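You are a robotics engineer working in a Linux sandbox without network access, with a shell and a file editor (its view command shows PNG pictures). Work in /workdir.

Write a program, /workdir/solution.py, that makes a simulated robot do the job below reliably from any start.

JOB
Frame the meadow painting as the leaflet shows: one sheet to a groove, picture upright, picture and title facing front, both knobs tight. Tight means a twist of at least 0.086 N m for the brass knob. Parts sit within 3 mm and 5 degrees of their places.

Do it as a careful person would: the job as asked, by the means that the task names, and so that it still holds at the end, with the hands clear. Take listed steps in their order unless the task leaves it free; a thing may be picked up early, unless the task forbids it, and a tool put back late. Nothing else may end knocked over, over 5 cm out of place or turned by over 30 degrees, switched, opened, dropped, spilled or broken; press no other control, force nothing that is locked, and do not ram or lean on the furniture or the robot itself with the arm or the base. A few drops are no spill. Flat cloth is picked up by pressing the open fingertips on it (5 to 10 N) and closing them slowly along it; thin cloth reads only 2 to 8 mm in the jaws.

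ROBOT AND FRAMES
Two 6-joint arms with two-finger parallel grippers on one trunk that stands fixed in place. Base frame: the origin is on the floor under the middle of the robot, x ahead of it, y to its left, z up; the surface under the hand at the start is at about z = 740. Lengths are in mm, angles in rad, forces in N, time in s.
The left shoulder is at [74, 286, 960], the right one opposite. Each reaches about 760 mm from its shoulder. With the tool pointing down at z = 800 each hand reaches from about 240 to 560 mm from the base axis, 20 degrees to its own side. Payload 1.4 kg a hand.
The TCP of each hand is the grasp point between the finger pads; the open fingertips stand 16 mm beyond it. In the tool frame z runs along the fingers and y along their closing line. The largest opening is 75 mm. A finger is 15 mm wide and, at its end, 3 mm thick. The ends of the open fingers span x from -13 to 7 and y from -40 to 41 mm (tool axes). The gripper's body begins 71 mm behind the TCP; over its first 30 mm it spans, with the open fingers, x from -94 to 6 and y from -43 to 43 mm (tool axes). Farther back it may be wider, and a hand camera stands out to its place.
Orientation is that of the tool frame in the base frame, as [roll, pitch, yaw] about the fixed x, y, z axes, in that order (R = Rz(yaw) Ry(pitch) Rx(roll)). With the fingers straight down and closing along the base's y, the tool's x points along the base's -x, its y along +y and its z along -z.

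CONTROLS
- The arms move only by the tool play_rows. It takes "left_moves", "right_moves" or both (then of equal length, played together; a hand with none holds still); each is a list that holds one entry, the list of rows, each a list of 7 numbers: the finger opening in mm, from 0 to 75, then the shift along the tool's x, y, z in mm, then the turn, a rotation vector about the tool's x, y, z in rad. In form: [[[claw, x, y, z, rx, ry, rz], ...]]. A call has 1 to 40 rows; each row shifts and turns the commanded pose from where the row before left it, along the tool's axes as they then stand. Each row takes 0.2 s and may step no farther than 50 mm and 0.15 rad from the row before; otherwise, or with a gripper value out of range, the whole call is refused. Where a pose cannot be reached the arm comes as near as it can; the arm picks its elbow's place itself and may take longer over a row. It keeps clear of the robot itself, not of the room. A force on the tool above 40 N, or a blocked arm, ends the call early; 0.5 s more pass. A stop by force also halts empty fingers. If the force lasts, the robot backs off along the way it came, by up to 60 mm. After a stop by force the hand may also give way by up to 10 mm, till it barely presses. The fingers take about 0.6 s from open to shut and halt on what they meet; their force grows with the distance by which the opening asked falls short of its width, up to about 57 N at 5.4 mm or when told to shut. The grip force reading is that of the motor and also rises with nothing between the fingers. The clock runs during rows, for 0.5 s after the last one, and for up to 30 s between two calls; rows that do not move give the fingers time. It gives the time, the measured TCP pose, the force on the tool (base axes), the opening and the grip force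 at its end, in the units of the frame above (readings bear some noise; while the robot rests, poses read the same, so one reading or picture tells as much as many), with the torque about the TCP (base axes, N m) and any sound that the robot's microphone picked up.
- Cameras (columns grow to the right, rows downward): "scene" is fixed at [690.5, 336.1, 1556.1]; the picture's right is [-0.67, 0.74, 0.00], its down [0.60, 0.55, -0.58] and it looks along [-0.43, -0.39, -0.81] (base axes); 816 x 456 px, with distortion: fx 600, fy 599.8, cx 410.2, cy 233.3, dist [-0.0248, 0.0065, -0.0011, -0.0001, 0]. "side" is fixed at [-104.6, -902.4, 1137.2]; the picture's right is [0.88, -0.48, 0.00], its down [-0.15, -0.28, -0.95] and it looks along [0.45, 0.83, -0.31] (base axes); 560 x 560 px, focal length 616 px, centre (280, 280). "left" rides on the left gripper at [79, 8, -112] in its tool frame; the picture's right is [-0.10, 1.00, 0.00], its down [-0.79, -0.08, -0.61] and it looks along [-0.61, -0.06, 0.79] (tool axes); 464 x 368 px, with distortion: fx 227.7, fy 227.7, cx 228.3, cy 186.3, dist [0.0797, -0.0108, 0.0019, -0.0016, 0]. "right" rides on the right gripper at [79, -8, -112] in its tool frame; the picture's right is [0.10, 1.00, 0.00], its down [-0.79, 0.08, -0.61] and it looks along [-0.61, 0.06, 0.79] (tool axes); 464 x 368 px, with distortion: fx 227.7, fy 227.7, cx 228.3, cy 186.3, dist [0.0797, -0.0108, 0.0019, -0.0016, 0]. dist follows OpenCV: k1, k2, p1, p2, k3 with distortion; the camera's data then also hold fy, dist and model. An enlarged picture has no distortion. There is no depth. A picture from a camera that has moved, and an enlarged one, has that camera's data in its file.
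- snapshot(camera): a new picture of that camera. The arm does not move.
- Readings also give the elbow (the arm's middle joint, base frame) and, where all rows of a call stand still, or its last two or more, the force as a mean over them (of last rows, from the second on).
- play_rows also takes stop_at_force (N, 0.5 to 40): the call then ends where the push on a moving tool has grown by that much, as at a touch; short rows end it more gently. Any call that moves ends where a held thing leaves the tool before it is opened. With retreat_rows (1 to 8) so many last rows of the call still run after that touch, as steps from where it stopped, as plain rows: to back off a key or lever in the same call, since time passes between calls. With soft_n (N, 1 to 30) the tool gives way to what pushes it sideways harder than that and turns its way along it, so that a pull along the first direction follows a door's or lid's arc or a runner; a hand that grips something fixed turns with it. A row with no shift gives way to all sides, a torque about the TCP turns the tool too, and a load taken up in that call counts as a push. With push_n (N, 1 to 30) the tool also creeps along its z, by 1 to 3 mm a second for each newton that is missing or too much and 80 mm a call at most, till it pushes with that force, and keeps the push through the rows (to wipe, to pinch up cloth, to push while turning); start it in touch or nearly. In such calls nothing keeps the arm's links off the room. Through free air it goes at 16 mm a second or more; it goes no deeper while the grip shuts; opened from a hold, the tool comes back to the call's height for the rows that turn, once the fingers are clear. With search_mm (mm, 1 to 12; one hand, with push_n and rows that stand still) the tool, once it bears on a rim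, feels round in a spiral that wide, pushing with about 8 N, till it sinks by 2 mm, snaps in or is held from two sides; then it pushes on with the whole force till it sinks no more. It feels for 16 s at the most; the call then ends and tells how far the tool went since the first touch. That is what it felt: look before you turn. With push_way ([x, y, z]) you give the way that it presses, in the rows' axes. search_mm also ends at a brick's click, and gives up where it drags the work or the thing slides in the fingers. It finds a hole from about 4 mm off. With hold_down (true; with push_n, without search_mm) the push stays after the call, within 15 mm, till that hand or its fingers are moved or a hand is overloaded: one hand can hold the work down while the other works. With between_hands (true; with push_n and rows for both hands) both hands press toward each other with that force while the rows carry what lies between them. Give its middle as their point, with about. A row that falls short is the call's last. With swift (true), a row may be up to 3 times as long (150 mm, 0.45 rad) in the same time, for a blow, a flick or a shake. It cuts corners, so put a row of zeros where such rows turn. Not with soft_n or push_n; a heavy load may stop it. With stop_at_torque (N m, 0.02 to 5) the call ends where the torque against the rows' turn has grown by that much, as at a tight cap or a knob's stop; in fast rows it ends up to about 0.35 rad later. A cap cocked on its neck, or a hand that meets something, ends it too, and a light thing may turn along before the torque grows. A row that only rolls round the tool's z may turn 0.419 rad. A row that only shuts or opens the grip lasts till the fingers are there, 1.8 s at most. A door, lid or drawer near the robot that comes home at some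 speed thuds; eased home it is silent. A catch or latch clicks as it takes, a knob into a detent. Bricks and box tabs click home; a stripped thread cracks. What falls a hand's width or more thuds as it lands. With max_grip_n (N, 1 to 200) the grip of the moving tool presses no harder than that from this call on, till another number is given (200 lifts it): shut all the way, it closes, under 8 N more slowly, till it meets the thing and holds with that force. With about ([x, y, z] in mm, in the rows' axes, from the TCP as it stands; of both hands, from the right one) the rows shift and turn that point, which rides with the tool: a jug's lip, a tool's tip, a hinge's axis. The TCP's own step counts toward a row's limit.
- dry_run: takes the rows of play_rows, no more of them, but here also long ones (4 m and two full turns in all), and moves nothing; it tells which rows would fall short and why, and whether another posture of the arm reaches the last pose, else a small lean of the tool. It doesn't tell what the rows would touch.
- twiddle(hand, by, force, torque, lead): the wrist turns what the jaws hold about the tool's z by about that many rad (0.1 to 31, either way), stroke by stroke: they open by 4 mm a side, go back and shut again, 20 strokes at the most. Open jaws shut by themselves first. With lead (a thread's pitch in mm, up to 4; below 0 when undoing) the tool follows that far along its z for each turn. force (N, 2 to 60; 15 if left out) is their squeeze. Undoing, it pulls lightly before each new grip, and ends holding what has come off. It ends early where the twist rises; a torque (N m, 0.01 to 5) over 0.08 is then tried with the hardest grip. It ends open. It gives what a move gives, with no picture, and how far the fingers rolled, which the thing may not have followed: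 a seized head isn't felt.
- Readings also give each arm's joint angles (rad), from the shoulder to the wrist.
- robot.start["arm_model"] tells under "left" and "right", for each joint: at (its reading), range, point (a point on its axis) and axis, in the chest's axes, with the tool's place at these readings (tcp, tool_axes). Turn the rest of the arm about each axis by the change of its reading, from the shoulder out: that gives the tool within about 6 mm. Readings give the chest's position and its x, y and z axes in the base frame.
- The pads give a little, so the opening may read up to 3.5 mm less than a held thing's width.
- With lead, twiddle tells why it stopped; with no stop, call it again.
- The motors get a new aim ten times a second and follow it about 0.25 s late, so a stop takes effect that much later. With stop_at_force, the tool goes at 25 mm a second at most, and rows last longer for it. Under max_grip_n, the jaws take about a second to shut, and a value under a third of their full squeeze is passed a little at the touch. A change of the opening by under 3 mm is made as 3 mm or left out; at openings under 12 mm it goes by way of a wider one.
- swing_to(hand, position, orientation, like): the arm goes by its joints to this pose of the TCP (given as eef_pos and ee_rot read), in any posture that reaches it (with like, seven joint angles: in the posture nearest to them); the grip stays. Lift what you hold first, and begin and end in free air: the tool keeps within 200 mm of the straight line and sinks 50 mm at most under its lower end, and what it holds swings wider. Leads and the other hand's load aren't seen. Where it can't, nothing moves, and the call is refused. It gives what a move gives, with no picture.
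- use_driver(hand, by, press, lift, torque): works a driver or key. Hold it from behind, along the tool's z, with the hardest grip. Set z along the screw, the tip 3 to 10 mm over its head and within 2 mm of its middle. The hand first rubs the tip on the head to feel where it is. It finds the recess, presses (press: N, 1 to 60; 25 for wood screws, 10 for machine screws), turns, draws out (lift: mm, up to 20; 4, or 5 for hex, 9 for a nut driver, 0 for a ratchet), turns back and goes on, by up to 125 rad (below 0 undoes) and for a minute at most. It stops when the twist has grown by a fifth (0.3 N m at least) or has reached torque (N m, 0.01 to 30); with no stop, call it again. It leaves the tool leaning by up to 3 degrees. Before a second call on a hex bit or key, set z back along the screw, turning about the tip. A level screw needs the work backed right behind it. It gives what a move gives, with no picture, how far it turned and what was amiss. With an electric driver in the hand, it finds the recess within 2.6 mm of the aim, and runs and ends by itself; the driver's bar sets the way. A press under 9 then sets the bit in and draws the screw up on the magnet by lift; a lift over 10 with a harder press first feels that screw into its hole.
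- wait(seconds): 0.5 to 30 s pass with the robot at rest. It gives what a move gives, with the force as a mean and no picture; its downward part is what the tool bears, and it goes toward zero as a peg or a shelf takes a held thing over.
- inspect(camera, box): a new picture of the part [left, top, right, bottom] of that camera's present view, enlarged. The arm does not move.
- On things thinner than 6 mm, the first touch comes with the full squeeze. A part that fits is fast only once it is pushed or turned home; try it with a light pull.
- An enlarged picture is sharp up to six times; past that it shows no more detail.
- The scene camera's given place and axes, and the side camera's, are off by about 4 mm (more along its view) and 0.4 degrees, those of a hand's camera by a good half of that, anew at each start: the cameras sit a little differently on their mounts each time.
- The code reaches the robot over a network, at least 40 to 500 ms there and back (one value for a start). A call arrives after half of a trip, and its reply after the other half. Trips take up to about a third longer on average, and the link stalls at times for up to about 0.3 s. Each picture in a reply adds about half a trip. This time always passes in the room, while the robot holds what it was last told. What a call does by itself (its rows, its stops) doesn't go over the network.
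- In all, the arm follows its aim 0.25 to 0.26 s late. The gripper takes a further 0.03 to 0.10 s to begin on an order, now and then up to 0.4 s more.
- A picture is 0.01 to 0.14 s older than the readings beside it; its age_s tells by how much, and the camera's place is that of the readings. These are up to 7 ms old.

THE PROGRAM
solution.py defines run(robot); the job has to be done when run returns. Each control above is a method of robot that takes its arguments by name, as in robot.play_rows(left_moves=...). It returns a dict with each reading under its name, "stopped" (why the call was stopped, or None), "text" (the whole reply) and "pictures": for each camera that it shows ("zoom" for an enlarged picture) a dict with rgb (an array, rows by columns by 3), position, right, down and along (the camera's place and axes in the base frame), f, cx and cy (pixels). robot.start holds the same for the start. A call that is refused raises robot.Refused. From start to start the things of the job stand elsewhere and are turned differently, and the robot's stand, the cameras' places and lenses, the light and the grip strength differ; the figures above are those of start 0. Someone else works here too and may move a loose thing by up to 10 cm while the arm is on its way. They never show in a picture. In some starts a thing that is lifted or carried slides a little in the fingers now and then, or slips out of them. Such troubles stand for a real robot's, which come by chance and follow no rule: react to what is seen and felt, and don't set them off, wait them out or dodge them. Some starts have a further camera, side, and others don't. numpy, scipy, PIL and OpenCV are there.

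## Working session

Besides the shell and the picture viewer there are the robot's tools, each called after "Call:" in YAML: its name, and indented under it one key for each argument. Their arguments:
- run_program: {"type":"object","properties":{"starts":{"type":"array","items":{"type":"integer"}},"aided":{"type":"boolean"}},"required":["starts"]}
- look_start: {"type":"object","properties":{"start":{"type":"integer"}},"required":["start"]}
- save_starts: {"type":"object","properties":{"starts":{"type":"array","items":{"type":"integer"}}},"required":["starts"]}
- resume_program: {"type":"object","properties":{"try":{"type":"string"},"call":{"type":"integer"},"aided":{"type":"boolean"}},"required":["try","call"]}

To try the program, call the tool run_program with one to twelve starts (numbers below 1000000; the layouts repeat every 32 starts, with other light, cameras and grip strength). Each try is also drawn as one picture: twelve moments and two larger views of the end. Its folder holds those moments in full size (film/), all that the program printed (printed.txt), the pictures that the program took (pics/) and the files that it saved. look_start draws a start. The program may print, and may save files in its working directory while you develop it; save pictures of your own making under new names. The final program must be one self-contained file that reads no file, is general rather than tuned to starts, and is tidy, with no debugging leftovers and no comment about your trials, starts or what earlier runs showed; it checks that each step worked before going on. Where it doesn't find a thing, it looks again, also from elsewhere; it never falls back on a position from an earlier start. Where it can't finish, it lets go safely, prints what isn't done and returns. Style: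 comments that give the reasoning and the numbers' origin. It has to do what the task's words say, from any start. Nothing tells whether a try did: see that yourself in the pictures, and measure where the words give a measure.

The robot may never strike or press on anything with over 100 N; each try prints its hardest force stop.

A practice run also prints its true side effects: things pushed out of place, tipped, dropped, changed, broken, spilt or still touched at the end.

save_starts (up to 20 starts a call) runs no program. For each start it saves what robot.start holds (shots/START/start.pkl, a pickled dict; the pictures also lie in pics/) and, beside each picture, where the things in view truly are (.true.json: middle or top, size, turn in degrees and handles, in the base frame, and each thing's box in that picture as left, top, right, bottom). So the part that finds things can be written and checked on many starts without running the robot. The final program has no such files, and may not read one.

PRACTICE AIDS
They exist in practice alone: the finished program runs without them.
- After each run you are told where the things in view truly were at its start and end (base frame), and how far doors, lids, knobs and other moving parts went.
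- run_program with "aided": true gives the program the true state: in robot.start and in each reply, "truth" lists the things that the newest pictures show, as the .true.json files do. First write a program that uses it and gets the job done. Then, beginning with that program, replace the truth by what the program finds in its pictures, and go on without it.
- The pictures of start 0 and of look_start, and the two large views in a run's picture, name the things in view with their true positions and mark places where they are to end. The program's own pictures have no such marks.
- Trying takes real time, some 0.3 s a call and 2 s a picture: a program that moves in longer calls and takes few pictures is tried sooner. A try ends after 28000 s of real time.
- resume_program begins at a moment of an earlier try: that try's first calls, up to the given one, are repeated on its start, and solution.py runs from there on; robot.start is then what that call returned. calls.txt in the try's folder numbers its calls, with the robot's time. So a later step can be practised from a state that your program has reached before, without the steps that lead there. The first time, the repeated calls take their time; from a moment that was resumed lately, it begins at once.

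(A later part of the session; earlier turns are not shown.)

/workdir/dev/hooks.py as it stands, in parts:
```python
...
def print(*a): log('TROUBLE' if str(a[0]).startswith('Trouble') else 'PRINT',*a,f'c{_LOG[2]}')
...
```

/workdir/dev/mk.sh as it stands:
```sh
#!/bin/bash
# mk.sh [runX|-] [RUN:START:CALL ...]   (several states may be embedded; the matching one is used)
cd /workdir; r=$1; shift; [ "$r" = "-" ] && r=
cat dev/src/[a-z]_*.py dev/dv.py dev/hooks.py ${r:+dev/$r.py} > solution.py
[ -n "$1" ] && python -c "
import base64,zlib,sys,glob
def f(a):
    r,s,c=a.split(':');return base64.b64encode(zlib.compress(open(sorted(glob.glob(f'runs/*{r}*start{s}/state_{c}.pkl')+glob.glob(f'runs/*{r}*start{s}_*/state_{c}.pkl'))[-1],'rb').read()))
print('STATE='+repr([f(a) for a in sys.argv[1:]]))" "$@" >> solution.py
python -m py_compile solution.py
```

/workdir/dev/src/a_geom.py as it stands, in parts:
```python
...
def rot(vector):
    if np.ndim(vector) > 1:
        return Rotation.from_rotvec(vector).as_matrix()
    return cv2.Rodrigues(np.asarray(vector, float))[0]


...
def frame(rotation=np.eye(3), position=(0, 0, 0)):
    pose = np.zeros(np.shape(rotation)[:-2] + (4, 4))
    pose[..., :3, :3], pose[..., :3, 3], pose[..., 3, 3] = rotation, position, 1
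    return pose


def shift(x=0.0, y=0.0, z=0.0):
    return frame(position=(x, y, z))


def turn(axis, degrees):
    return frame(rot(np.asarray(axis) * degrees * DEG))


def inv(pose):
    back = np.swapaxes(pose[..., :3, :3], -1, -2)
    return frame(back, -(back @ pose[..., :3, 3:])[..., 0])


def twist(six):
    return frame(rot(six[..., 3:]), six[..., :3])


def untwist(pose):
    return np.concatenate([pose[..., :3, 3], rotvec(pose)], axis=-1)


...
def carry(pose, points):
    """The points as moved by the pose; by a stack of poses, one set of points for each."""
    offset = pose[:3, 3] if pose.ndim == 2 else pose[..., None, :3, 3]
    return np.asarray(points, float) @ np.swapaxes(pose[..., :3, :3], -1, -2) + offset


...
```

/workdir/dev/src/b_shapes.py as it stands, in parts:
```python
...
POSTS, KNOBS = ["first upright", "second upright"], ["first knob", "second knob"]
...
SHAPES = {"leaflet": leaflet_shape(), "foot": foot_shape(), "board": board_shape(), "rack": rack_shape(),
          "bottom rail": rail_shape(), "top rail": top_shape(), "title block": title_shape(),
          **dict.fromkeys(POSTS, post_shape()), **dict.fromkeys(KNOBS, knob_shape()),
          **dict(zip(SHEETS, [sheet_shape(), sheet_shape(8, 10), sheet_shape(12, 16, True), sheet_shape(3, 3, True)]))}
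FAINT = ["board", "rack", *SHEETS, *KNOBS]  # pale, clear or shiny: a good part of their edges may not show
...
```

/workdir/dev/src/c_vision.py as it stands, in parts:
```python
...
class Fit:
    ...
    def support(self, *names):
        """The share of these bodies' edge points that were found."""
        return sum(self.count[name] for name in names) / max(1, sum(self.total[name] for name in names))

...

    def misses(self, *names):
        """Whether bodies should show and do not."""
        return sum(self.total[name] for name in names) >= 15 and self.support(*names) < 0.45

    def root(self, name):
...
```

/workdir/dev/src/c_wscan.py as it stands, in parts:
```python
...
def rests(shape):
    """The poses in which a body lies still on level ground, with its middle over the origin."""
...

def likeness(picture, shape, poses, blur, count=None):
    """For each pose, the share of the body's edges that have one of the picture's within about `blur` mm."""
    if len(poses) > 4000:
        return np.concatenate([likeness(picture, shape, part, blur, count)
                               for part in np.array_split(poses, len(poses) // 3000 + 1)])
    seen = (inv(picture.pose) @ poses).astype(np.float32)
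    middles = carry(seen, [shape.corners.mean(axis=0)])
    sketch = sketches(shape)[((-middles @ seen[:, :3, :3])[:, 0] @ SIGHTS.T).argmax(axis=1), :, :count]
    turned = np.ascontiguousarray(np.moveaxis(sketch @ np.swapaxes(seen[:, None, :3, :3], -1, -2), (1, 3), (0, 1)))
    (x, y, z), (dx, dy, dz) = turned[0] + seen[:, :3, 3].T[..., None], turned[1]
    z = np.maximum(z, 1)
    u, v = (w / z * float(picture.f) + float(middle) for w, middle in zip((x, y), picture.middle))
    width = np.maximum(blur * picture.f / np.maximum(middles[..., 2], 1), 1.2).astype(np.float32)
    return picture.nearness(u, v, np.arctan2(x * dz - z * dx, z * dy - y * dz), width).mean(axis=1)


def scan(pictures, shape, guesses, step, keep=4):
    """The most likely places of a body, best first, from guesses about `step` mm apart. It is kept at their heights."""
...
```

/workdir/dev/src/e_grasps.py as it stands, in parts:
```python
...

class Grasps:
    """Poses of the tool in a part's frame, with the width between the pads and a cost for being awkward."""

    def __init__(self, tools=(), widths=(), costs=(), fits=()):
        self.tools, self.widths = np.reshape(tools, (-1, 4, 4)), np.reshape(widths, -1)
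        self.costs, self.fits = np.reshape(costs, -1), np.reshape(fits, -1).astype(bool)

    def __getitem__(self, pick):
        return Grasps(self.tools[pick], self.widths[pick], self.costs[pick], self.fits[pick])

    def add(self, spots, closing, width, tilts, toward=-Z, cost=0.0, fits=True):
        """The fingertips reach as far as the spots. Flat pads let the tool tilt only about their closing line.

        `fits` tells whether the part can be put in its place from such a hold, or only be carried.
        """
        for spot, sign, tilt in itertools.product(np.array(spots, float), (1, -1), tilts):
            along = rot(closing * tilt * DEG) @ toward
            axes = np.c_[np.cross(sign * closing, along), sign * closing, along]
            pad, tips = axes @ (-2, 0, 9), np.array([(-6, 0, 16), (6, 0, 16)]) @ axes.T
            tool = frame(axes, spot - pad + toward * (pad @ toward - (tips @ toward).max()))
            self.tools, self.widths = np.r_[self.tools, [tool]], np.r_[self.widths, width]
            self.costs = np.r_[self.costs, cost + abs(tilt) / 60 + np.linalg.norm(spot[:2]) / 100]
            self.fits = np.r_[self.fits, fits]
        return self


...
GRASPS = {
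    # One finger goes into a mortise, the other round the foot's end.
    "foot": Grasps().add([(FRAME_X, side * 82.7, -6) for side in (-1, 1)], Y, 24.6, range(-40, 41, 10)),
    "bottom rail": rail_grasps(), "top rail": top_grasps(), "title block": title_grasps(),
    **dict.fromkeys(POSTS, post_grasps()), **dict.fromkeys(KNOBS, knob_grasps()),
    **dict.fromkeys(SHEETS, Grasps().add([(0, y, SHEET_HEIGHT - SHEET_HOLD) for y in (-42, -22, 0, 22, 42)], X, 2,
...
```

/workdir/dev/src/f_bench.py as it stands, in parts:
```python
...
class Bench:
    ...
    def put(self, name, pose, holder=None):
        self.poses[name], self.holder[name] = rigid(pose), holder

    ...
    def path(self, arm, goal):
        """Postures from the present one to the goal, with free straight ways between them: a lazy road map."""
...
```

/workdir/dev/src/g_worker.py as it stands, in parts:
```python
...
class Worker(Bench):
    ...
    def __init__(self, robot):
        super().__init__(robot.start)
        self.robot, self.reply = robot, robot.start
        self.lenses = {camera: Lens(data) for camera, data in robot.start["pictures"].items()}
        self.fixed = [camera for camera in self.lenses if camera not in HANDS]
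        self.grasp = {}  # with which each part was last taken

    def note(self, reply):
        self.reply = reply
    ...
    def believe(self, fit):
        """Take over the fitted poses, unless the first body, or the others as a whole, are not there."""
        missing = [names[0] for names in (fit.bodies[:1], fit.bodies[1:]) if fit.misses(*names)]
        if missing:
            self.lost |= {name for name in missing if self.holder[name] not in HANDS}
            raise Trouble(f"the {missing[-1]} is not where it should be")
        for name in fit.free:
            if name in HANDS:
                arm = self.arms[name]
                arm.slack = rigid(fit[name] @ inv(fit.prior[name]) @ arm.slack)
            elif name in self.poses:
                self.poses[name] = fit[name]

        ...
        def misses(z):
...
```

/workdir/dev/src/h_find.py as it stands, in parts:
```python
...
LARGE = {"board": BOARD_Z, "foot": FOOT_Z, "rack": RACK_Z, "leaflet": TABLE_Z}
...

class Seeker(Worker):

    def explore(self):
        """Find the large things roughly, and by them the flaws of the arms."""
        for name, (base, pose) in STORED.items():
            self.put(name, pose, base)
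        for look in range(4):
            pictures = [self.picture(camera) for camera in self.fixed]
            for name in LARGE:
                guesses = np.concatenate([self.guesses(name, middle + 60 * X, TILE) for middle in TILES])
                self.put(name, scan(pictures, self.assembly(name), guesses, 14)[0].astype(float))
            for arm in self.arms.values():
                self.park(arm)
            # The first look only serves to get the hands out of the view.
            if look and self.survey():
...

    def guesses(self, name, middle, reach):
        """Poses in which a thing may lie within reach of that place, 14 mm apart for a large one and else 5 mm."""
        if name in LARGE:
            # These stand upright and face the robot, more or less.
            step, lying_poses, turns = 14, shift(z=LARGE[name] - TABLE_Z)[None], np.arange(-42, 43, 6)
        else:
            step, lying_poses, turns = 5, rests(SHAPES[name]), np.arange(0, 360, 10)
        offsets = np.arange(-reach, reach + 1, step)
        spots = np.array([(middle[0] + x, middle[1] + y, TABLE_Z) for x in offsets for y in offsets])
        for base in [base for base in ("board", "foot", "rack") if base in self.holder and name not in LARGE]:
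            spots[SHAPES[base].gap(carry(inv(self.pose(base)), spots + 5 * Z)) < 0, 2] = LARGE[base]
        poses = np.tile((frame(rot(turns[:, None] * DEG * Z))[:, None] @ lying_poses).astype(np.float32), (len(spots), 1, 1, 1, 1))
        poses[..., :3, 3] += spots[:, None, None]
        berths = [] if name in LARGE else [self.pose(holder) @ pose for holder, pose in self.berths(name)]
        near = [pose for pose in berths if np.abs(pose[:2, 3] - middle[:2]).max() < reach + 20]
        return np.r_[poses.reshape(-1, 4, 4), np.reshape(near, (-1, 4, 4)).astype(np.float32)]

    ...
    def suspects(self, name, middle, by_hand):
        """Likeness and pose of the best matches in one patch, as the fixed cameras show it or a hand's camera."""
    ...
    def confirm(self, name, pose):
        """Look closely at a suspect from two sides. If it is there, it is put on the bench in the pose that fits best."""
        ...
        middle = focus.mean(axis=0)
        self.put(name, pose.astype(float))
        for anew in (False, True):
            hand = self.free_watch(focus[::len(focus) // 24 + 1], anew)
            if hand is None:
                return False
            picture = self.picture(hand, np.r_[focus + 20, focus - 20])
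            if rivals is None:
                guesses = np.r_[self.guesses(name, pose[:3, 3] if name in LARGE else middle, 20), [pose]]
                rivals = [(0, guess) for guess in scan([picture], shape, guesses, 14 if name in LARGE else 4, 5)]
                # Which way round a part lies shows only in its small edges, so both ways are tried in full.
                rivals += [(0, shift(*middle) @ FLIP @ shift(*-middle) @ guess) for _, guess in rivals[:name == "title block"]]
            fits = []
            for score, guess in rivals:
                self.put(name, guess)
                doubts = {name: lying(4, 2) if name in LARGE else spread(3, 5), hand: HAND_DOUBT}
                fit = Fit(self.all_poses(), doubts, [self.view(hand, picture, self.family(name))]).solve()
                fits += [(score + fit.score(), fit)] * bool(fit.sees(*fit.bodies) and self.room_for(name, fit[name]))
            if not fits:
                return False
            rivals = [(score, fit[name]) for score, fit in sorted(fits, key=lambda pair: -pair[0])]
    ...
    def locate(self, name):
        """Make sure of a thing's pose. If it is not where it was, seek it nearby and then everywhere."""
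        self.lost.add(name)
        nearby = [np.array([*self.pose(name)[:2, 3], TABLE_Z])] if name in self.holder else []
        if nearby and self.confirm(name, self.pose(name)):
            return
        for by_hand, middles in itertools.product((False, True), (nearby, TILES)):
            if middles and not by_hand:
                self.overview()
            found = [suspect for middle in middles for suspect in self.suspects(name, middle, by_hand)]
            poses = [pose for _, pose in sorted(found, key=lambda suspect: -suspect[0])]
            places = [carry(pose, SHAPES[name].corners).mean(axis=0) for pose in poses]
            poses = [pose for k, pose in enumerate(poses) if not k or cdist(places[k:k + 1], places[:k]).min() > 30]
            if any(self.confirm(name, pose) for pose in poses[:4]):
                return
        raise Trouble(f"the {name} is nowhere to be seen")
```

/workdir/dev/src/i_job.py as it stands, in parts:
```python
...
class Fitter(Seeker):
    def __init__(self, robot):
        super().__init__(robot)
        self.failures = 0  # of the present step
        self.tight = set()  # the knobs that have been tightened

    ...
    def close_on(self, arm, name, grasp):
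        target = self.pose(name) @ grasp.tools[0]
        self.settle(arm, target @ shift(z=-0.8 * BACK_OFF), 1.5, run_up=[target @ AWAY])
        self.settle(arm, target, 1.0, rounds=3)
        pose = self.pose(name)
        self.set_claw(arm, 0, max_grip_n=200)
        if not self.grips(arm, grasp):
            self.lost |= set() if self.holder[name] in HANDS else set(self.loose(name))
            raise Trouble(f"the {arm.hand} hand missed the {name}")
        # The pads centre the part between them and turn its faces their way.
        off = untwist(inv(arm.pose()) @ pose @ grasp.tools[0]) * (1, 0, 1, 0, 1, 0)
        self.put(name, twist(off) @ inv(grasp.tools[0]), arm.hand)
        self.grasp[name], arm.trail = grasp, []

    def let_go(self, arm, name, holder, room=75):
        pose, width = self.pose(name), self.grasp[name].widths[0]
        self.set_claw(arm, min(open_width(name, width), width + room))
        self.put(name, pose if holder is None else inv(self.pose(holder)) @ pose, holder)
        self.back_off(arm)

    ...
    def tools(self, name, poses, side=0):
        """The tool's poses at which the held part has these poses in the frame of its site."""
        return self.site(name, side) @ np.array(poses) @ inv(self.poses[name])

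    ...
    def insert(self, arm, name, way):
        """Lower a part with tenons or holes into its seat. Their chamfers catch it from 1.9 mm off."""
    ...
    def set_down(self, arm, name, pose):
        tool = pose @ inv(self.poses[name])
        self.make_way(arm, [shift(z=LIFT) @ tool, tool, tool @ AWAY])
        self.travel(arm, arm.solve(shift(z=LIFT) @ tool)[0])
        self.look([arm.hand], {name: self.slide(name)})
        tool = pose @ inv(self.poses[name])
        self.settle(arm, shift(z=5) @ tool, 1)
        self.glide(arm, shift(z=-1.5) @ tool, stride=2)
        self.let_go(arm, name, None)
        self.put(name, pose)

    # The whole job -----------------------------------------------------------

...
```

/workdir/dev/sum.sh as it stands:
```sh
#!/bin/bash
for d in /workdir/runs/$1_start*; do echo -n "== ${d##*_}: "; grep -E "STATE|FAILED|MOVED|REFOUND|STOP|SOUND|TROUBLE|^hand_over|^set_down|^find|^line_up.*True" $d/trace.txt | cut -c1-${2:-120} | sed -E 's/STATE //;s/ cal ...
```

```bash
cd /workdir && python - <<'EOF'
import sys
sys.path.insert(0,'dev');from sub import sub
sub('c_wscan.py','''def likeness(picture''','''def leanings(shape):
    """The poses in which a body lies with one end or side up on the board, the foot or the like."""
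    poses = np.array([turn(axis, angle) @ pose for axis in (X, Y) for angle in (-14, 14) for pose in rests(shape)])
    poses[:, :3, 3] -= carry(poses, [shape.corners.mean(axis=0)])[:, 0] * (1, 1, 0)
    poses[:, 2, 3] -= carry(poses, shape.corners)[..., 2].min(axis=1)
    return poses


def likeness(picture''')
sub('h_find.py','''    def guesses(self, name, middle, reach):
        """Poses in which a thing may lie within reach of that place, 14 mm apart for a large one and else 5 mm."""''','''    def guesses(self, name, middle, reach, leaning=False):
        """Poses in which a thing may lie within reach of that place, 14 mm apart for a large one and else 5 mm."""''')
sub('h_find.py','''            step, lying_poses, turns = 5, rests(SHAPES[name]), np.arange(0, 360, 10)''','''            step, lying_poses, turns = 5, (leanings if leaning else rests)(SHAPES[name]), np.arange(0, 360, 10)''')
sub('h_find.py','''if base in self.holder and name not in LARGE]:
            spots[''','''if base in self.holder and name not in LARGE and not leaning]:
            spots[''')
sub('h_find.py','''                guesses = np.r_[self.guesses(name, pose[:3, 3] if name in LARGE else middle, 20), [pose]]
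                rivals = [(0, guess) for guess in scan([picture], shape, guesses, 14 if name in LARGE else 4, 5)]
''','''                guesses = np.r_[self.guesses(name, pose[:3, 3] if name in LARGE else middle, 20), [pose]]
                rivals = [(0, guess) for guess in scan([picture], shape, guesses, 14 if name in LARGE else 4, 5)]
                if name not in LARGE:
                    rivals += [(0, guess) for guess in scan([picture], shape, self.guesses(name, middle, 20, True), 4, 3)]
''')
sub('h_find.py','''            found = [suspect for middle in middles for suspect in self.suspects(name, middle, by_hand)]
            poses = [pose for _, pose in sorted(found, key=lambda suspect: -suspect[0])]
            places = [carry(pose, SHAPES[name].corners).mean(axis=0) for pose in poses]
            poses = [pose for k, pose in enumerate(poses) if not k or cdist(places[k:k + 1], places[:k]).min() > 30]
            if any(self.confirm(name, pose) for pose in poses[:4]):
                return
''','''            found = [(value, pose, carry(pose, SHAPES[name].corners).mean(axis=0))
                     for middle in middles for value, pose in self.suspects(name, middle, by_hand)]
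            for _ in range(4):
                if found:
                    # A place that was looked at in vain gives way to others, but it may be tried again later.
                    _, pose, spot = max(found, key=lambda suspect: suspect[0] - 0.05 * sum(
                        np.linalg.norm(suspect[2] - old) < 30 for old in self.refuted[name]))
                    if self.confirm(name, pose):
                        return
                    self.refuted[name].append(spot)
                    found = [suspect for suspect in found if np.linalg.norm(suspect[2] - spot) > 30]
''')
sub('h_find.py','''class Seeker(Worker):

''','''class Seeker(Worker):

    def __init__(self, robot):
        super().__init__(robot)
        self.refuted = {name: [] for name in SHAPES}  # where each thing was sought in vain

''')
sub('i_job.py','''        self.failures = 0  # of the present step
''','')
sub('g_worker.py','''        self.grasp = {}  # with which each part was last taken
''','''        self.grasp = {}  # with which each part was last taken
        self.failures = 0  # of the present step
''')
sub('c_vision.py','''    def misses(self, *names):
        """Whether bodies should show and do not."""
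        return sum(self.total[name] for name in names) >= 15 and self.support(*names) < 0.45
''','''    def misses(self, *names, share=0.45):
        """Whether bodies should show and do not."""
        return sum(self.total[name] for name in names) >= 15 and self.support(*names) < share
''')
sub('g_worker.py','''        missing = [names[0] for names in (fit.bodies[:1], fit.bodies[1:]) if fit.misses(*names)]
''','''        first, *others = fit.bodies
        # A wooden part that has turned or slid along itself still shows half of its edges; so does one in bad light.
        missing = [first] * fit.misses(first, share=0.45 if self.failures % 2 or first in FAINT else 0.62)
        missing += others[:fit.misses(*others)]
''')
sub('i_job.py','''        off = untwist(inv(arm.pose()) @ pose @ grasp.tools[0]) * (1, 0, 1, 0, 1, 0)
        self.put(name, twist(off) @ inv(grasp.tools[0]), arm.hand)
''','''        off, closing = untwist(inv(arm.pose()) @ pose @ grasp.tools[0]) * (1, 0, 1, 0, 1, 0), grasp.tools[0, :3, 1]
        square_on = frame(rot(np.cross(closing, closing if name in KNOBS else closing.round())))
        pads = shift(*carry(grasp.tools[0], PAD))
        self.put(name, twist(off) @ inv(pads @ square_on @ inv(pads) @ grasp.tools[0]), arm.hand)
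''')
sub('e_grasps.py','''pad, tips = axes @ (-2, 0, 9), ''','''pad, tips = axes @ PAD, ''')
sub('e_grasps.py','''class Grasps:''','''PAD = (-2, 0, 9)  # the middle of the pads' ends, in the tool's frame


class Grasps:''')
sub('i_job.py','''        self.let_go(arm, name, None)
        self.put(name, pose)
''','''        self.let_go(arm, name, None)
        self.put(name, pose)
        self.locate(name)  # it may have toppled
''')
EOF
grep -n "def get_state" -A22 dev/dv.py; grep -n "def carry" -A6 dev/src/a_geom.py; cat dev/logic.py
```

```text
31:def get_state(W):
32-    d={k:v for k,v in W.__dict__.items() if k not in('robot','reply')};d['arms']={h:a.__dict__ for h,a in W.arms.items()}
33-    d['lenses']={h:a.__dict__ for h,a in W.lenses.items()}
34-    d['grasp']={k:(g.tools,g.widths,g.costs,g.fits) for k,g in W.grasp.items()};return d
35-def blank(cls,d):
36-    o=cls.__new__(cls);o.__dict__.update(d);return o
37-def set_state(d,robot,cls=None):
38-    d=dict(d);d['arms']={h:blank(Arm,{'ahead':[],**a}) for h,a in d['arms'].items()}
39-    d['grasp']={k:Grasps(*v) for k,v in d['grasp'].items()}
40-    if 'lenses' in d: d['lenses']={h:blank(Lens,a) for h,a in d['lenses'].items()}
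41-    return blank(cls or Fitter,{'failures':0,'tight':set(),**d,'robot':robot,'reply':robot and robot.start})
42-def true_world(tr):
43-    t={}
44-    for x in tr: t.setdefault(x['name'],[]).append(x)
45-    P=dict(foot=tpose(t['frame foot'][0],11),board=tpose(t['frame parts board'][0],11),rack=tpose(t['sheet rack'][0],-6))
46-    for n,(b,T) in STORED.items(): P[n]=P[b]@T
47-    return P
48-def all_truth(n):
49-    t={}
50-    for f in glob.glob(f'shots/{n}/pics/*.true.json'):
51-        for x in json.load(open(f))['things']: t[(x['name'],tuple(x['centre']))]=x
52-    return list(t.values())
53-def truth_bench(B,tr):
63:def carry(pose, points):
64-    """The points as moved by the pose; by a stack of poses, one set of points for each."""
65-    offset = pose[:3, 3] if pose.ndim == 2 else pose[..., None, :3, 3]
66-    return np.asarray(points, float) @ np.swapaxes(pose[..., :3, :3], -1, -2) + offset
67-
68-
69-def unit(vector):
# whole job on a perfect kinematic robot without vision: python dev/logic.py N...
exec(open('dev/off.py').read())
import traceback
class Dry(Fitter):
    def explore(s): pass
    def look(s,*a,**k): pass
    def measure(s,*a): pass
    def locate(s,n): s.lost.discard(n)
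    def close_on(s,arm,name,g): s.robot.width[arm.hand]=g.widths[0]-.8;super().close_on(arm,name,g)
    def knob_gap(s,arm,name): s.robot.width[arm.hand]=17;s.poses[name][2,3]=max(TOP_Z,s.poses[name][2,3]-1.5);return s.poses[name][2,3]-TOP_Z
    def above(s,name): return max(super().above(name),0)
for _n in('take','hand_over','set_down','fit_part','screw','withdraw'):
    def f(s,*a,_n=_n):
        s.robot.steps.append(_n[:4]+''.join(':'+(x.hand[0] if isinstance(x,Arm) else sh(x)) for x in a if isinstance(x,(Arm,str))));return getattr(Fitter,_n)(s,*a)
    setattr(Dry,_n,f)
class Fake2(Fake):
    def play_rows(s,**k):
        r=super().play_rows(**k)
        for h,a in s.W.arms.items():
            if a.claw==0: r[h+'_gripper_width']=s.width[h];r[h+'_ft_torque']=[0,0,.2]
        return r
for n in map(int,sys.argv[1:]):
    R=Fake2(n);R.steps=[];R.width=dict(left=18,right=18);W=truth_bench(Dry(R),all_truth(n));R.W=W;W.lost.clear();t=time.time()
    if n in LEAF: x,y,a=LEAF[n];W.put('leaflet',W.pose('foot')@level(x,y,TABLE_Z-FOOT_Z,a))
    try:
        for a in W.arms.values(): W.park(a)
        W.work();[W.finish(a) for a in W.arms.values()];res='OK'+str(W.undone())
    except Exception as e: res='FAIL '+(str(e) if isinstance(e,Trouble) else traceback.format_exc()[-700:])
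    print(n,res,f'{time.time()-t:.0f}s calls {R.calls} rows {R.rows}',' '.join(x for x in R.steps if x[:4] not in('take','fit_','scre')),flush=True)
```

```bash
cd /workdir && python - <<'EOF'
import sys
sys.path.insert(0,'dev');from sub import sub
sub('e_grasps.py','''pad, tips = axes @ PAD, ''','''pad, tips = axes @ (-2, 0, 9), ''')
sub('e_grasps.py','''PAD = (-2, 0, 9)  # the middle of the pads' ends, in the tool's frame


class Grasps:''','''class Grasps:''')
sub('i_job.py','''        off, closing = untwist(inv(arm.pose()) @ pose @ grasp.tools[0]) * (1, 0, 1, 0, 1, 0), grasp.tools[0, :3, 1]
        square_on = frame(rot(np.cross(closing, closing if name in KNOBS else closing.round())))
        pads = shift(*carry(grasp.tools[0], PAD))
        self.put(name, twist(off) @ inv(pads @ square_on @ inv(pads) @ grasp.tools[0]), arm.hand)
''','''        tool = grasp.tools[0]
        off = untwist(inv(arm.pose()) @ pose @ tool) * (1, 0, 1, 0, 1, 0)
        face = Y if name in KNOBS else tool[:3, 1].round() @ tool[:3, :3]
        self.put(name, twist(off) @ shift(z=16) @ frame(rot(np.cross(face, Y))) @ shift(z=-16) @ inv(tool), arm.hand)
''')
s=open('dev/dv.py').read().replace("{'failures':0,'tight':set(),","{'failures':0,'tight':set(),'refuted':{n:[] for n in SHAPES},");open('dev/dv.py','w').write(s)
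EOF
. dev/env; python - <<'EOF'
exec(open('dev/off.py').read())
g=GRASPS['bottom rail'];k=np.flatnonzero(g.widths==34.5)
for i in k[[0,3,25]]:
    tool=g.tools[i];face=tool[:3,1].round()@tool[:3,:3]
    h=inv(shift(z=16) @ frame(rot(np.cross(face, Y))) @ shift(z=-16) @ inv(tool))
    print(tool[:3,1].round(2),h[:3,1].round(3),carry(h,(0,0,16)).round(1),carry(tool,(0,0,16)).round(1))
L=leanings(SHAPES['bottom rail']);print(L.shape,len(rests(SHAPES['title block'])),[len(rests(SHAPES[n])) for n in SHAPES if n not in LARGE])
EOF
timeout 500 python dev/logic.py 2 3
```

```text
[0.97 0.   0.26] [1. 0. 0.] [ -1.  -28.    9.7] [ -1.  -28.    9.7]
[0.97 0.   0.26] [1. 0. 0.] [ -0.5 -20.7   8. ] [ -0.5 -20.7   8. ]
[-0.97 -0.    0.26] [-1.  0.  0.] [  1.  -31.    9.7] [  1.  -31.    9.7]
(24, 4, 4) 3 [6, 4, 3, 4, 4, 1, 1, 2, 2, 2, 2]
2 OK[] 19s calls 315 rows 2182 set_:r:bottom hand:l:backing set_:l:title with:l with:r
3 OK[] 19s calls 326 rows 2270 hand:r:u2 hand:l:meadow hand:r:meadow hand:l:window set_:r:title with:l with:r
```

```bash
cd /workdir && dev/mk.sh -
```

```text
(no output)
```

Call:
run_program:
  starts: [3,7,8,14,0,1]
  aided: true

```text
start 3: the program ran to its end; ended at 1049 s after 578 calls; force stops 0; side effects: none; picture: runs/032_start3/film.png
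truly, at the start (base frame, mm): frame foot middle [512.0, -26.0, 751.0], turned -82.0 degrees; frame upright middle [534.0, -208.0, 845.0], turned -93.0 degrees; frame upright middle [530.0, -278.0, 845.0], turned -93.0 degrees; bottom rail middle [584.0, -392.0, 760.0], turned -55.0 degrees; top rail middle [407.0, -335.0, 771.0], turned -93.0 degrees; title block middle [305.0, -262.0, 752.0], turned 10.0 degrees; clear pane middle [419.0, 316.0, 823.0], turned -88.0 degrees; window mount middle [421.0, 176.0, 823.0], turned -88.0 degrees; meadow painting middle [522.0, 320.0, 823.0], turned -88.0 degrees; backing board middle [527.0, 180.0, 823.0], turned -88.0 degrees; brass knob middle [411.0, -185.0, 772.0], turned -93.0 degrees; brass knob middle [409.0, -230.0, 772.0], turned -93.0 degrees; sheet rack middle [471.0, 248.0, 755.0], turned -88.0 degrees; frame parts board middle [468.0, -293.0, 750.0], turned -93.0 degrees
truly, at the end (base frame, mm): frame foot middle [432.0, -21.0, 751.0], turned -88.0 degrees; frame upright middle [448.0, -81.0, 846.0], turned -88.0 degrees; frame upright middle [444.0, 41.0, 846.0], turned 92.0 degrees; bottom rail middle [443.0, -20.0, 772.0], turned 92.0 degrees; top rail middle [407.0, -335.0, 771.0], turned -93.0 degrees; title block middle [305.0, -262.0, 752.0], turned 10.0 degrees; clear pane middle [419.0, 316.0, 823.0], turned -88.0 degrees; window mount middle [421.0, 176.0, 823.0], turned -88.0 degrees; meadow painting middle [522.0, 320.0, 823.0], turned -88.0 degrees; backing board middle [527.0, 180.0, 823.0], turned -88.0 degrees; brass knob middle [411.0, -185.0, 772.0], turned -93.0 degrees; brass knob middle [409.0, -230.0, 772.0], turned -93.0 degrees; frame parts board middle [468.0, -293.0, 750.0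], turned -93.0 degrees; sheet rack middle [471.0, 248.0, 755.0], turned -88.0 degrees

start 7: the program ran to its end; ended at 1699 s after 882 calls; force stops 0; side effects: none; picture: runs/032_start7/film.png
truly, at the start (base frame, mm): frame foot middle [382.0, -61.0, 751.0], turned -83.0 degrees; frame upright middle [403.0, -249.0, 845.0], turned -88.0 degrees; frame upright middle [405.0, -319.0, 845.0], turned -88.0 degrees; bottom rail middle [245.0, -129.0, 755.0], turned -25.0 degrees; top rail middle [287.0, -386.0, 771.0], turned -88.0 degrees; title block middle [248.0, 7.0, 752.0], turned -161.0 degrees; clear pane middle [339.0, 291.0, 823.0], turned -89.0 degrees; window mount middle [338.0, 151.0, 823.0], turned -89.0 degrees; meadow painting middle [441.0, 293.0, 823.0], turned -89.0 degrees; backing board middle [444.0, 153.0, 823.0], turned -89.0 degrees; brass knob middle [279.0, -236.0, 772.0], turned -88.0 degrees; brass knob middle [280.0, -281.0, 772.0], turned -88.0 degrees; frame parts board middle [344.0, -339.0, 750.0], turned -88.0 degrees; sheet rack middle [389.0, 222.0, 755.0], turned -89.0 degrees; frame leaflet middle [630.0, -11.0, 873.0], turned -90.0 degrees
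truly, at the end (base frame, mm): frame foot middle [437.0, -58.0, 751.0], turned -94.0 degrees; frame upright middle [448.0, -120.0, 847.0], turned -94.0 degrees; frame upright middle [456.0, 2.0, 847.0], turned 85.0 degrees; bottom rail middle [451.0, -59.0, 767.0], turned -94.0 degrees; top rail middle [453.0, -58.0, 929.0], turned 87.0 degrees; title block middle [256.0, 170.0, 748.0], turned -161.0 degrees; clear pane middle [443.0, -58.0, 850.0], turned -93.0 degrees; window mount middle [449.0, -59.0, 850.0], turned -93.0 degrees; meadow painting middle [455.0, -59.0, 850.0], turned -93.0 degrees; backing board middle [461.0, -60.0, 850.0], turned -93.0 degrees; brass knob middle [450.0, -123.0, 950.0], turned -2.0 degrees; brass knob middle [458.0, 5.0, 950.0], turned 13.0 degrees; frame parts board middle [345.0, -340.0, 750.0], turned -89.0 degrees; sheet rack middle [388.0, 222.0, 755.0], turned -89.0 degrees

start 8: the program ran to its end; ended at 561 s after 381 calls; force stops 0; side effects: frame upright1 is still touched; picture: runs/032_start8/film.png
truly, at the start (base frame, mm): frame foot middle [442.0, 3.0, 751.0], turned -101.0 degrees; frame upright middle [477.0, -182.0, 845.0], turned -90.0 degrees; frame upright middle [477.0, -252.0, 845.0], turned -90.0 degrees; bottom rail middle [553.0, -301.0, 755.0], turned -71.0 degrees; top rail middle [357.0, -315.0, 771.0], turned -90.0 degrees; title block middle [270.0, -220.0, 752.0], turned -23.0 degrees; clear pane middle [380.0, 339.0, 823.0], turned -88.0 degrees; window mount middle [381.0, 199.0, 823.0], turned -88.0 degrees; meadow painting middle [482.0, 343.0, 823.0], turned -88.0 degrees; backing board middle [488.0, 203.0, 823.0], turned -88.0 degrees; brass knob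 middle [353.0, -165.0, 772.0], turned -90.0 degrees; brass knob middle [353.0, -210.0, 772.0], turned -90.0 degrees; sheet rack middle [432.0, 271.0, 755.0], turned -88.0 degrees; frame parts board middle [415.0, -270.0, 750.0], turned -90.0 degrees; frame leaflet middle [675.0, -11.0, 873.0], turned -90.0 degrees
truly, at the end (base frame, mm): frame foot middle [433.0, 12.0, 751.0], turned -102.0 degrees; frame upright middle [434.0, -50.0, 846.0], turned -102.0 degrees; frame upright middle [312.0, 97.0, 841.0], turned -128.0 degrees; bottom rail middle [553.0, -301.0, 755.0], turned -71.0 degrees; top rail middle [357.0, -315.0, 771.0], turned -90.0 degrees; title block middle [270.0, -220.0, 752.0], turned -23.0 degrees; clear pane middle [380.0, 339.0, 823.0], turned -88.0 degrees; window mount middle [381.0, 199.0, 823.0], turned -88.0 degrees; meadow painting middle [482.0, 343.0, 823.0], turned -88.0 degrees; backing board middle [488.0, 203.0, 823.0], turned -88.0 degrees; brass knob middle [353.0, -165.0, 772.0], turned -90.0 degrees; brass knob middle [353.0, -210.0, 772.0], turned -90.0 degrees; sheet rack middle [432.0, 271.0, 755.0], turned -88.0 degrees; frame parts board middle [415.0, -270.0, 750.0], turned -90.0 degrees; frame leaflet middle [675.0, -11.0, 873.0], turned -90.0 degrees

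start 14: the program ran to its end; ended at 2110 s after 1152 calls; force stops 0; side effects: none; picture: runs/032_start14/film.png
truly, at the start (base frame, mm): frame foot middle [438.0, 34.0, 751.0], turned -92.0 degrees; frame upright middle [474.0, -151.0, 845.0], turned -92.0 degrees; frame upright middle [471.0, -221.0, 845.0], turned -92.0 degrees; bottom rail middle [542.0, -264.0, 755.0], turned -105.0 degrees; top rail middle [349.0, -279.0, 771.0], turned -92.0 degrees; title block middle [333.0, -8.0, 752.0], turned -46.0 degrees; clear pane middle [362.0, 392.0, 823.0], turned -71.0 degrees; window mount middle [404.0, 259.0, 823.0], turned -71.0 degrees; meadow painting middle [459.0, 426.0, 823.0], turned -71.0 degrees; backing board middle [505.0, 294.0, 823.0], turned -71.0 degrees; brass knob middle [351.0, -129.0, 772.0], turned -92.0 degrees; brass knob middle [349.0, -174.0, 772.0], turned -92.0 degrees; frame parts board middle [409.0, -237.0, 750.0], turned -92.0 degrees; sheet rack middle [431.0, 342.0, 755.0], turned -71.0 degrees; frame leaflet middle [676.0, 72.0, 873.0], turned -89.0 degrees
truly, at the end (base frame, mm): frame foot middle [441.0, 34.0, 751.0], turned -93.0 degrees; frame upright middle [451.0, -27.0, 847.0], turned -94.0 degrees; frame upright middle [458.0, 94.0, 846.0], turned 86.0 degrees; bottom rail middle [455.0, 33.0, 767.0], turned -94.0 degrees; top rail middle [454.0, 34.0, 929.0], turned -93.0 degrees; title block middle [411.0, 36.0, 766.0], turned -94.0 degrees; clear pane middle [445.0, 34.0, 850.0], turned -93.0 degrees; window mount middle [451.0, 33.0, 850.0], turned -93.0 degrees; meadow painting middle [457.0, 33.0, 850.0], turned -93.0 degrees; backing board middle [464.0, 32.0, 850.0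], turned -93.0 degrees; brass knob middle [451.0, -30.0, 950.0], turned 174.0 degrees; brass knob middle [458.0, 97.0, 950.0], turned -101.0 degrees; sheet rack middle [431.0, 342.0, 755.0], turned -71.0 degrees; frame parts board middle [408.0, -236.0, 750.0], turned -92.0 degrees

start 0: the program ran to its end; ended at 1913 s after 1044 calls; force stops 0; side effects: none; picture: runs/032_start0/film.png
truly, at the start (base frame, mm): frame foot middle [380.0, -136.0, 751.0], turned -88.0 degrees; frame upright middle [427.0, -351.0, 845.0], turned -91.0 degrees; frame upright middle [425.0, -421.0, 845.0], turned -91.0 degrees; bottom rail middle [492.0, -307.0, 755.0], turned 71.0 degrees; top rail middle [304.0, -481.0, 771.0], turned -91.0 degrees; title block middle [203.0, -118.0, 752.0], turned -130.0 degrees; clear pane middle [322.0, 197.0, 823.0], turned -87.0 degrees; window mount middle [325.0, 57.0, 823.0], turned -87.0 degrees; meadow painting middle [424.0, 202.0, 823.0], turned -87.0 degrees; backing board middle [431.0, 62.0, 823.0], turned -87.0 degrees; brass knob middle [303.0, -331.0, 772.0], turned -91.0 degrees; brass knob middle [302.0, -376.0, 772.0], turned -91.0 degrees; sheet rack middle [374.0, 130.0, 755.0], turned -87.0 degrees; frame parts board middle [363.0, -437.0, 750.0], turned -91.0 degrees; frame leaflet middle [635.0, -140.0, 873.0], turned -90.0 degrees
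truly, at the end (base frame, mm): frame foot middle [446.0, -127.0, 751.0], turned -89.0 degrees; frame upright middle [462.0, -187.0, 847.0], turned -90.0 degrees; frame upright middle [460.0, -66.0, 847.0], turned 90.0 degrees; bottom rail middle [460.0, -126.0, 767.0], turned 91.0 degrees; top rail middle [462.0, -126.0, 929.0], turned -88.0 degrees; title block middle [203.0, -118.0, 752.0], turned -130.0 degrees; clear pane middle [452.0, -127.0, 850.0], turned -89.0 degrees; window mount middle [458.0, -127.0, 850.0], turned -89.0 degrees; meadow painting middle [464.0, -127.0, 850.0], turned -89.0 degrees; backing board middle [471.0, -127.0, 850.0], turned -89.0 degrees; brass knob middle [463.0, -190.0, 950.0], turned -23.0 degrees; brass knob middle [462.0, -63.0, 950.0], turned -21.0 degrees; frame parts board middle [363.0, -438.0, 750.0], turned -92.0 degrees; sheet rack middle [373.0, 129.0, 755.0], turned -87.0 degrees

start 1: the program ran to its end; ended at 2102 s after 1039 calls; force stops 0; side effects: none; picture: runs/032_start1/film.png
truly, at the start (base frame, mm): frame foot middle [458.0, -36.0, 751.0], turned -96.0 degrees; frame upright middle [498.0, -205.0, 845.0], turned -90.0 degrees; frame upright middle [498.0, -275.0, 845.0], turned -90.0 degrees; bottom rail middle [282.0, -385.0, 755.0], turned 98.0 degrees; top rail middle [378.0, -338.0, 771.0], turned -90.0 degrees; title block middle [287.0, -208.0, 752.0], turned -102.0 degrees; clear pane middle [381.0, 292.0, 823.0], turned -83.0 degrees; window mount middle [395.0, 152.0, 823.0], turned -83.0 degrees; meadow painting middle [482.0, 305.0, 823.0], turned -83.0 degrees; backing board middle [500.0, 166.0, 823.0], turned -83.0 degrees; brass knob middle [374.0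, -188.0, 772.0], turned -90.0 degrees; brass knob middle [374.0, -233.0, 772.0], turned -90.0 degrees; sheet rack middle [438.0, 228.0, 755.0], turned -83.0 degrees; frame parts board middle [436.0, -293.0, 750.0], turned -90.0 degrees; frame leaflet middle [691.0, -11.0, 873.0], turned -90.0 degrees
truly, at the end (base frame, mm): frame foot middle [435.0, -39.0, 751.0], turned -92.0 degrees; frame upright middle [446.0, -100.0, 846.0], turned -94.0 degrees; frame upright middle [451.0, 21.0, 847.0], turned 86.0 degrees; bottom rail middle [449.0, -40.0, 767.0], turned -93.0 degrees; top rail middle [448.0, -40.0, 929.0], turned 88.0 degrees; title block middle [404.0, -38.0, 766.0], turned -92.0 degrees; clear pane middle [440.0, -40.0, 850.0], turned -92.0 degrees; window mount middle [446.0, -40.0, 850.0], turned -92.0 degrees; meadow painting middle [452.0, -41.0, 850.0], turned -92.0 degrees; backing board middle [458.0, -41.0, 850.0], turned -92.0 degrees; brass knob middle [446.0, -103.0, 950.0], turned -110.0 degrees; brass knob middle [451.0, 24.0, 950.0], turned -99.0 degrees; frame parts board middle [438.0, -293.0, 750.0], turned -91.0 degrees; sheet rack middle [438.0, 228.0, 755.0], turned -83.0 degrees
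```

```bash
cd /workdir; dev/sum.sh 032 90
```

```text
== start0:   MOVED frame foot [446.0 -127.0 752.0] -88.00 0 c167;first upright 171 cpu139;second upright 208 cpu144;bottom rail 246 cpu150;backing board 307 cpu160;HO;meadow painting 361 cpu168;window mount 408 cpu175;clear pane 451 cpu183;top rail 505 cpu194;first knob 537 cpu201;second knob 750 cpu211;TROUBLE Trouble: the second knob did not go in. c781;second knob 783 cpu224;title block 1032 cpu254;TROUBLE Trouble: there is no way to take the title block. c1032;title block 1034 cpu254;TROUBLE Trouble: there is no way to take the title block. c1034;title block 1036 cpu254;TROUBLE Trouble: there is no way to take the title block. c1036;title block 1038 cpu254;TROUBLE Trouble: there is no way to take the title block. c1038;title block 1040 cpu254;TROUBLE Trouble: there is no way to take the title block. c1040;
== start1:   MOVED frame foot [433.0 -39.0 751.0] -92.00 1 c129;first upright 133 cpu70;second upright 173 cpu76;HO;bottom rail 219 cpu84;backing board 290 cpu95;meadow painting 330 cpu101;window mount 373 cpu110;HO;clear pane 444 cpu123;top rail 498 cpu136;first knob 538 cpu146;second knob 680 cpu155;TROUBLE Trouble: the second knob did not go in. c706;second knob 708 cpu162;title block 900 cpu191;SD;TROUBLE Trouble: the title block did not go in. c963;title block 965 cpu213;
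== start14: TROUBLE Trouble: the title block is nowhere to be seen. c163;first upright 199 cpu113;second upright 239 cpu117;HO;bottom rail 301 cpu126;backing board 382 cpu139;HO;meadow painting 458 cpu151;window mount 545 cpu171;HO;clear pane 630 cpu186;top rail 696 cpu202;first knob 740 cpu211;second knob 886 cpu220;title block 1065 cpu244;SD;TROUBLE Trouble: the title block did not go in. c1113;title block 1115 cpu252;
== start3: TROUBLE Trouble: the bottom rail is nowhere to be seen. c128;TROUBLE Trouble: the bottom rail is nowhere to be seen. c213;  MOVED frame foot [432.0 -21.0 751.0] -88.00 0 c294;first upright 298 cpu182;TROUBLE Trouble: the first upright did not go in. c330;first upright 332 cpu186;TROUBLE Trouble: the first upright did not go in. c353;first upright 355 cpu188;second upright 393 cpu194;HO;bottom rail 445 cpu203;SD;SD;TROUBLE Trouble: the bottom rail is not where it should be. c562;bottom rail 568 cpu230;TROUBLE Trouble: there is no way to take the bottom rail. c568;bottom rail 570 cpu231;TROUBLE Trouble: there is no way to take the bottom rail. c570;bottom rail 572 cpu231;TROUBLE Trouble: there is no way to take the bottom rail. c572;bottom rail 574 cpu231;TROUBLE Trouble: there is no way to take the bottom rail. c574;
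== start7:   MOVED frame foot [438.0 -59.0 752.0] -91.00 1 c132;first upright 136 cpu71;second upright 170 cpu78;bottom rail 205 cpu83;SD;backing board 289 cpu100;HO;meadow painting 344 cpu107;window mount 387 cpu115;clear pane 430 cpu124;top rail 487 cpu134;first knob 524 cpu141;second knob 665 cpu152;title block 810 cpu159;SD;TROUBLE Trouble: there is no way to take the title block. c871;title block 873 cpu182;TROUBLE Trouble: there is no way to take the title block. c873;title block 875 cpu182;TROUBLE Trouble: there is no way to take the title block. c875;title block 877 cpu182;TROUBLE Trouble: there is no way to take the title block. c877;title block 879 cpu182;TROUBLE Trouble: there is no way to take the title block. c879;
== start8: first upright 124 cpu79;second upright 158 cpu85;HO;  MOVED frame foot [445.0 2.0 751.0] -102.00 0 c207;TROUBLE Trouble: the second upright did not go home. c208;  MOVED frame foot [432.0 11.0 757.0] -101.00 4 c209;second upright 210 cpu92;  MOVED frame foot [433.0 11.0 751.0] -103.00 0 c211;TROUBLE Trouble: the second upright did not go home. c231;second upright 233 cpu98;HO;HO;TROUBLE Trouble: the second upright did not go in. c281;second upright 283 cpu104;TROUBLE Trouble: the second upright did not go in. c327;second upright 329 cpu110;TROUBLE Trouble: the second upright did not go in. c374;SD;
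```

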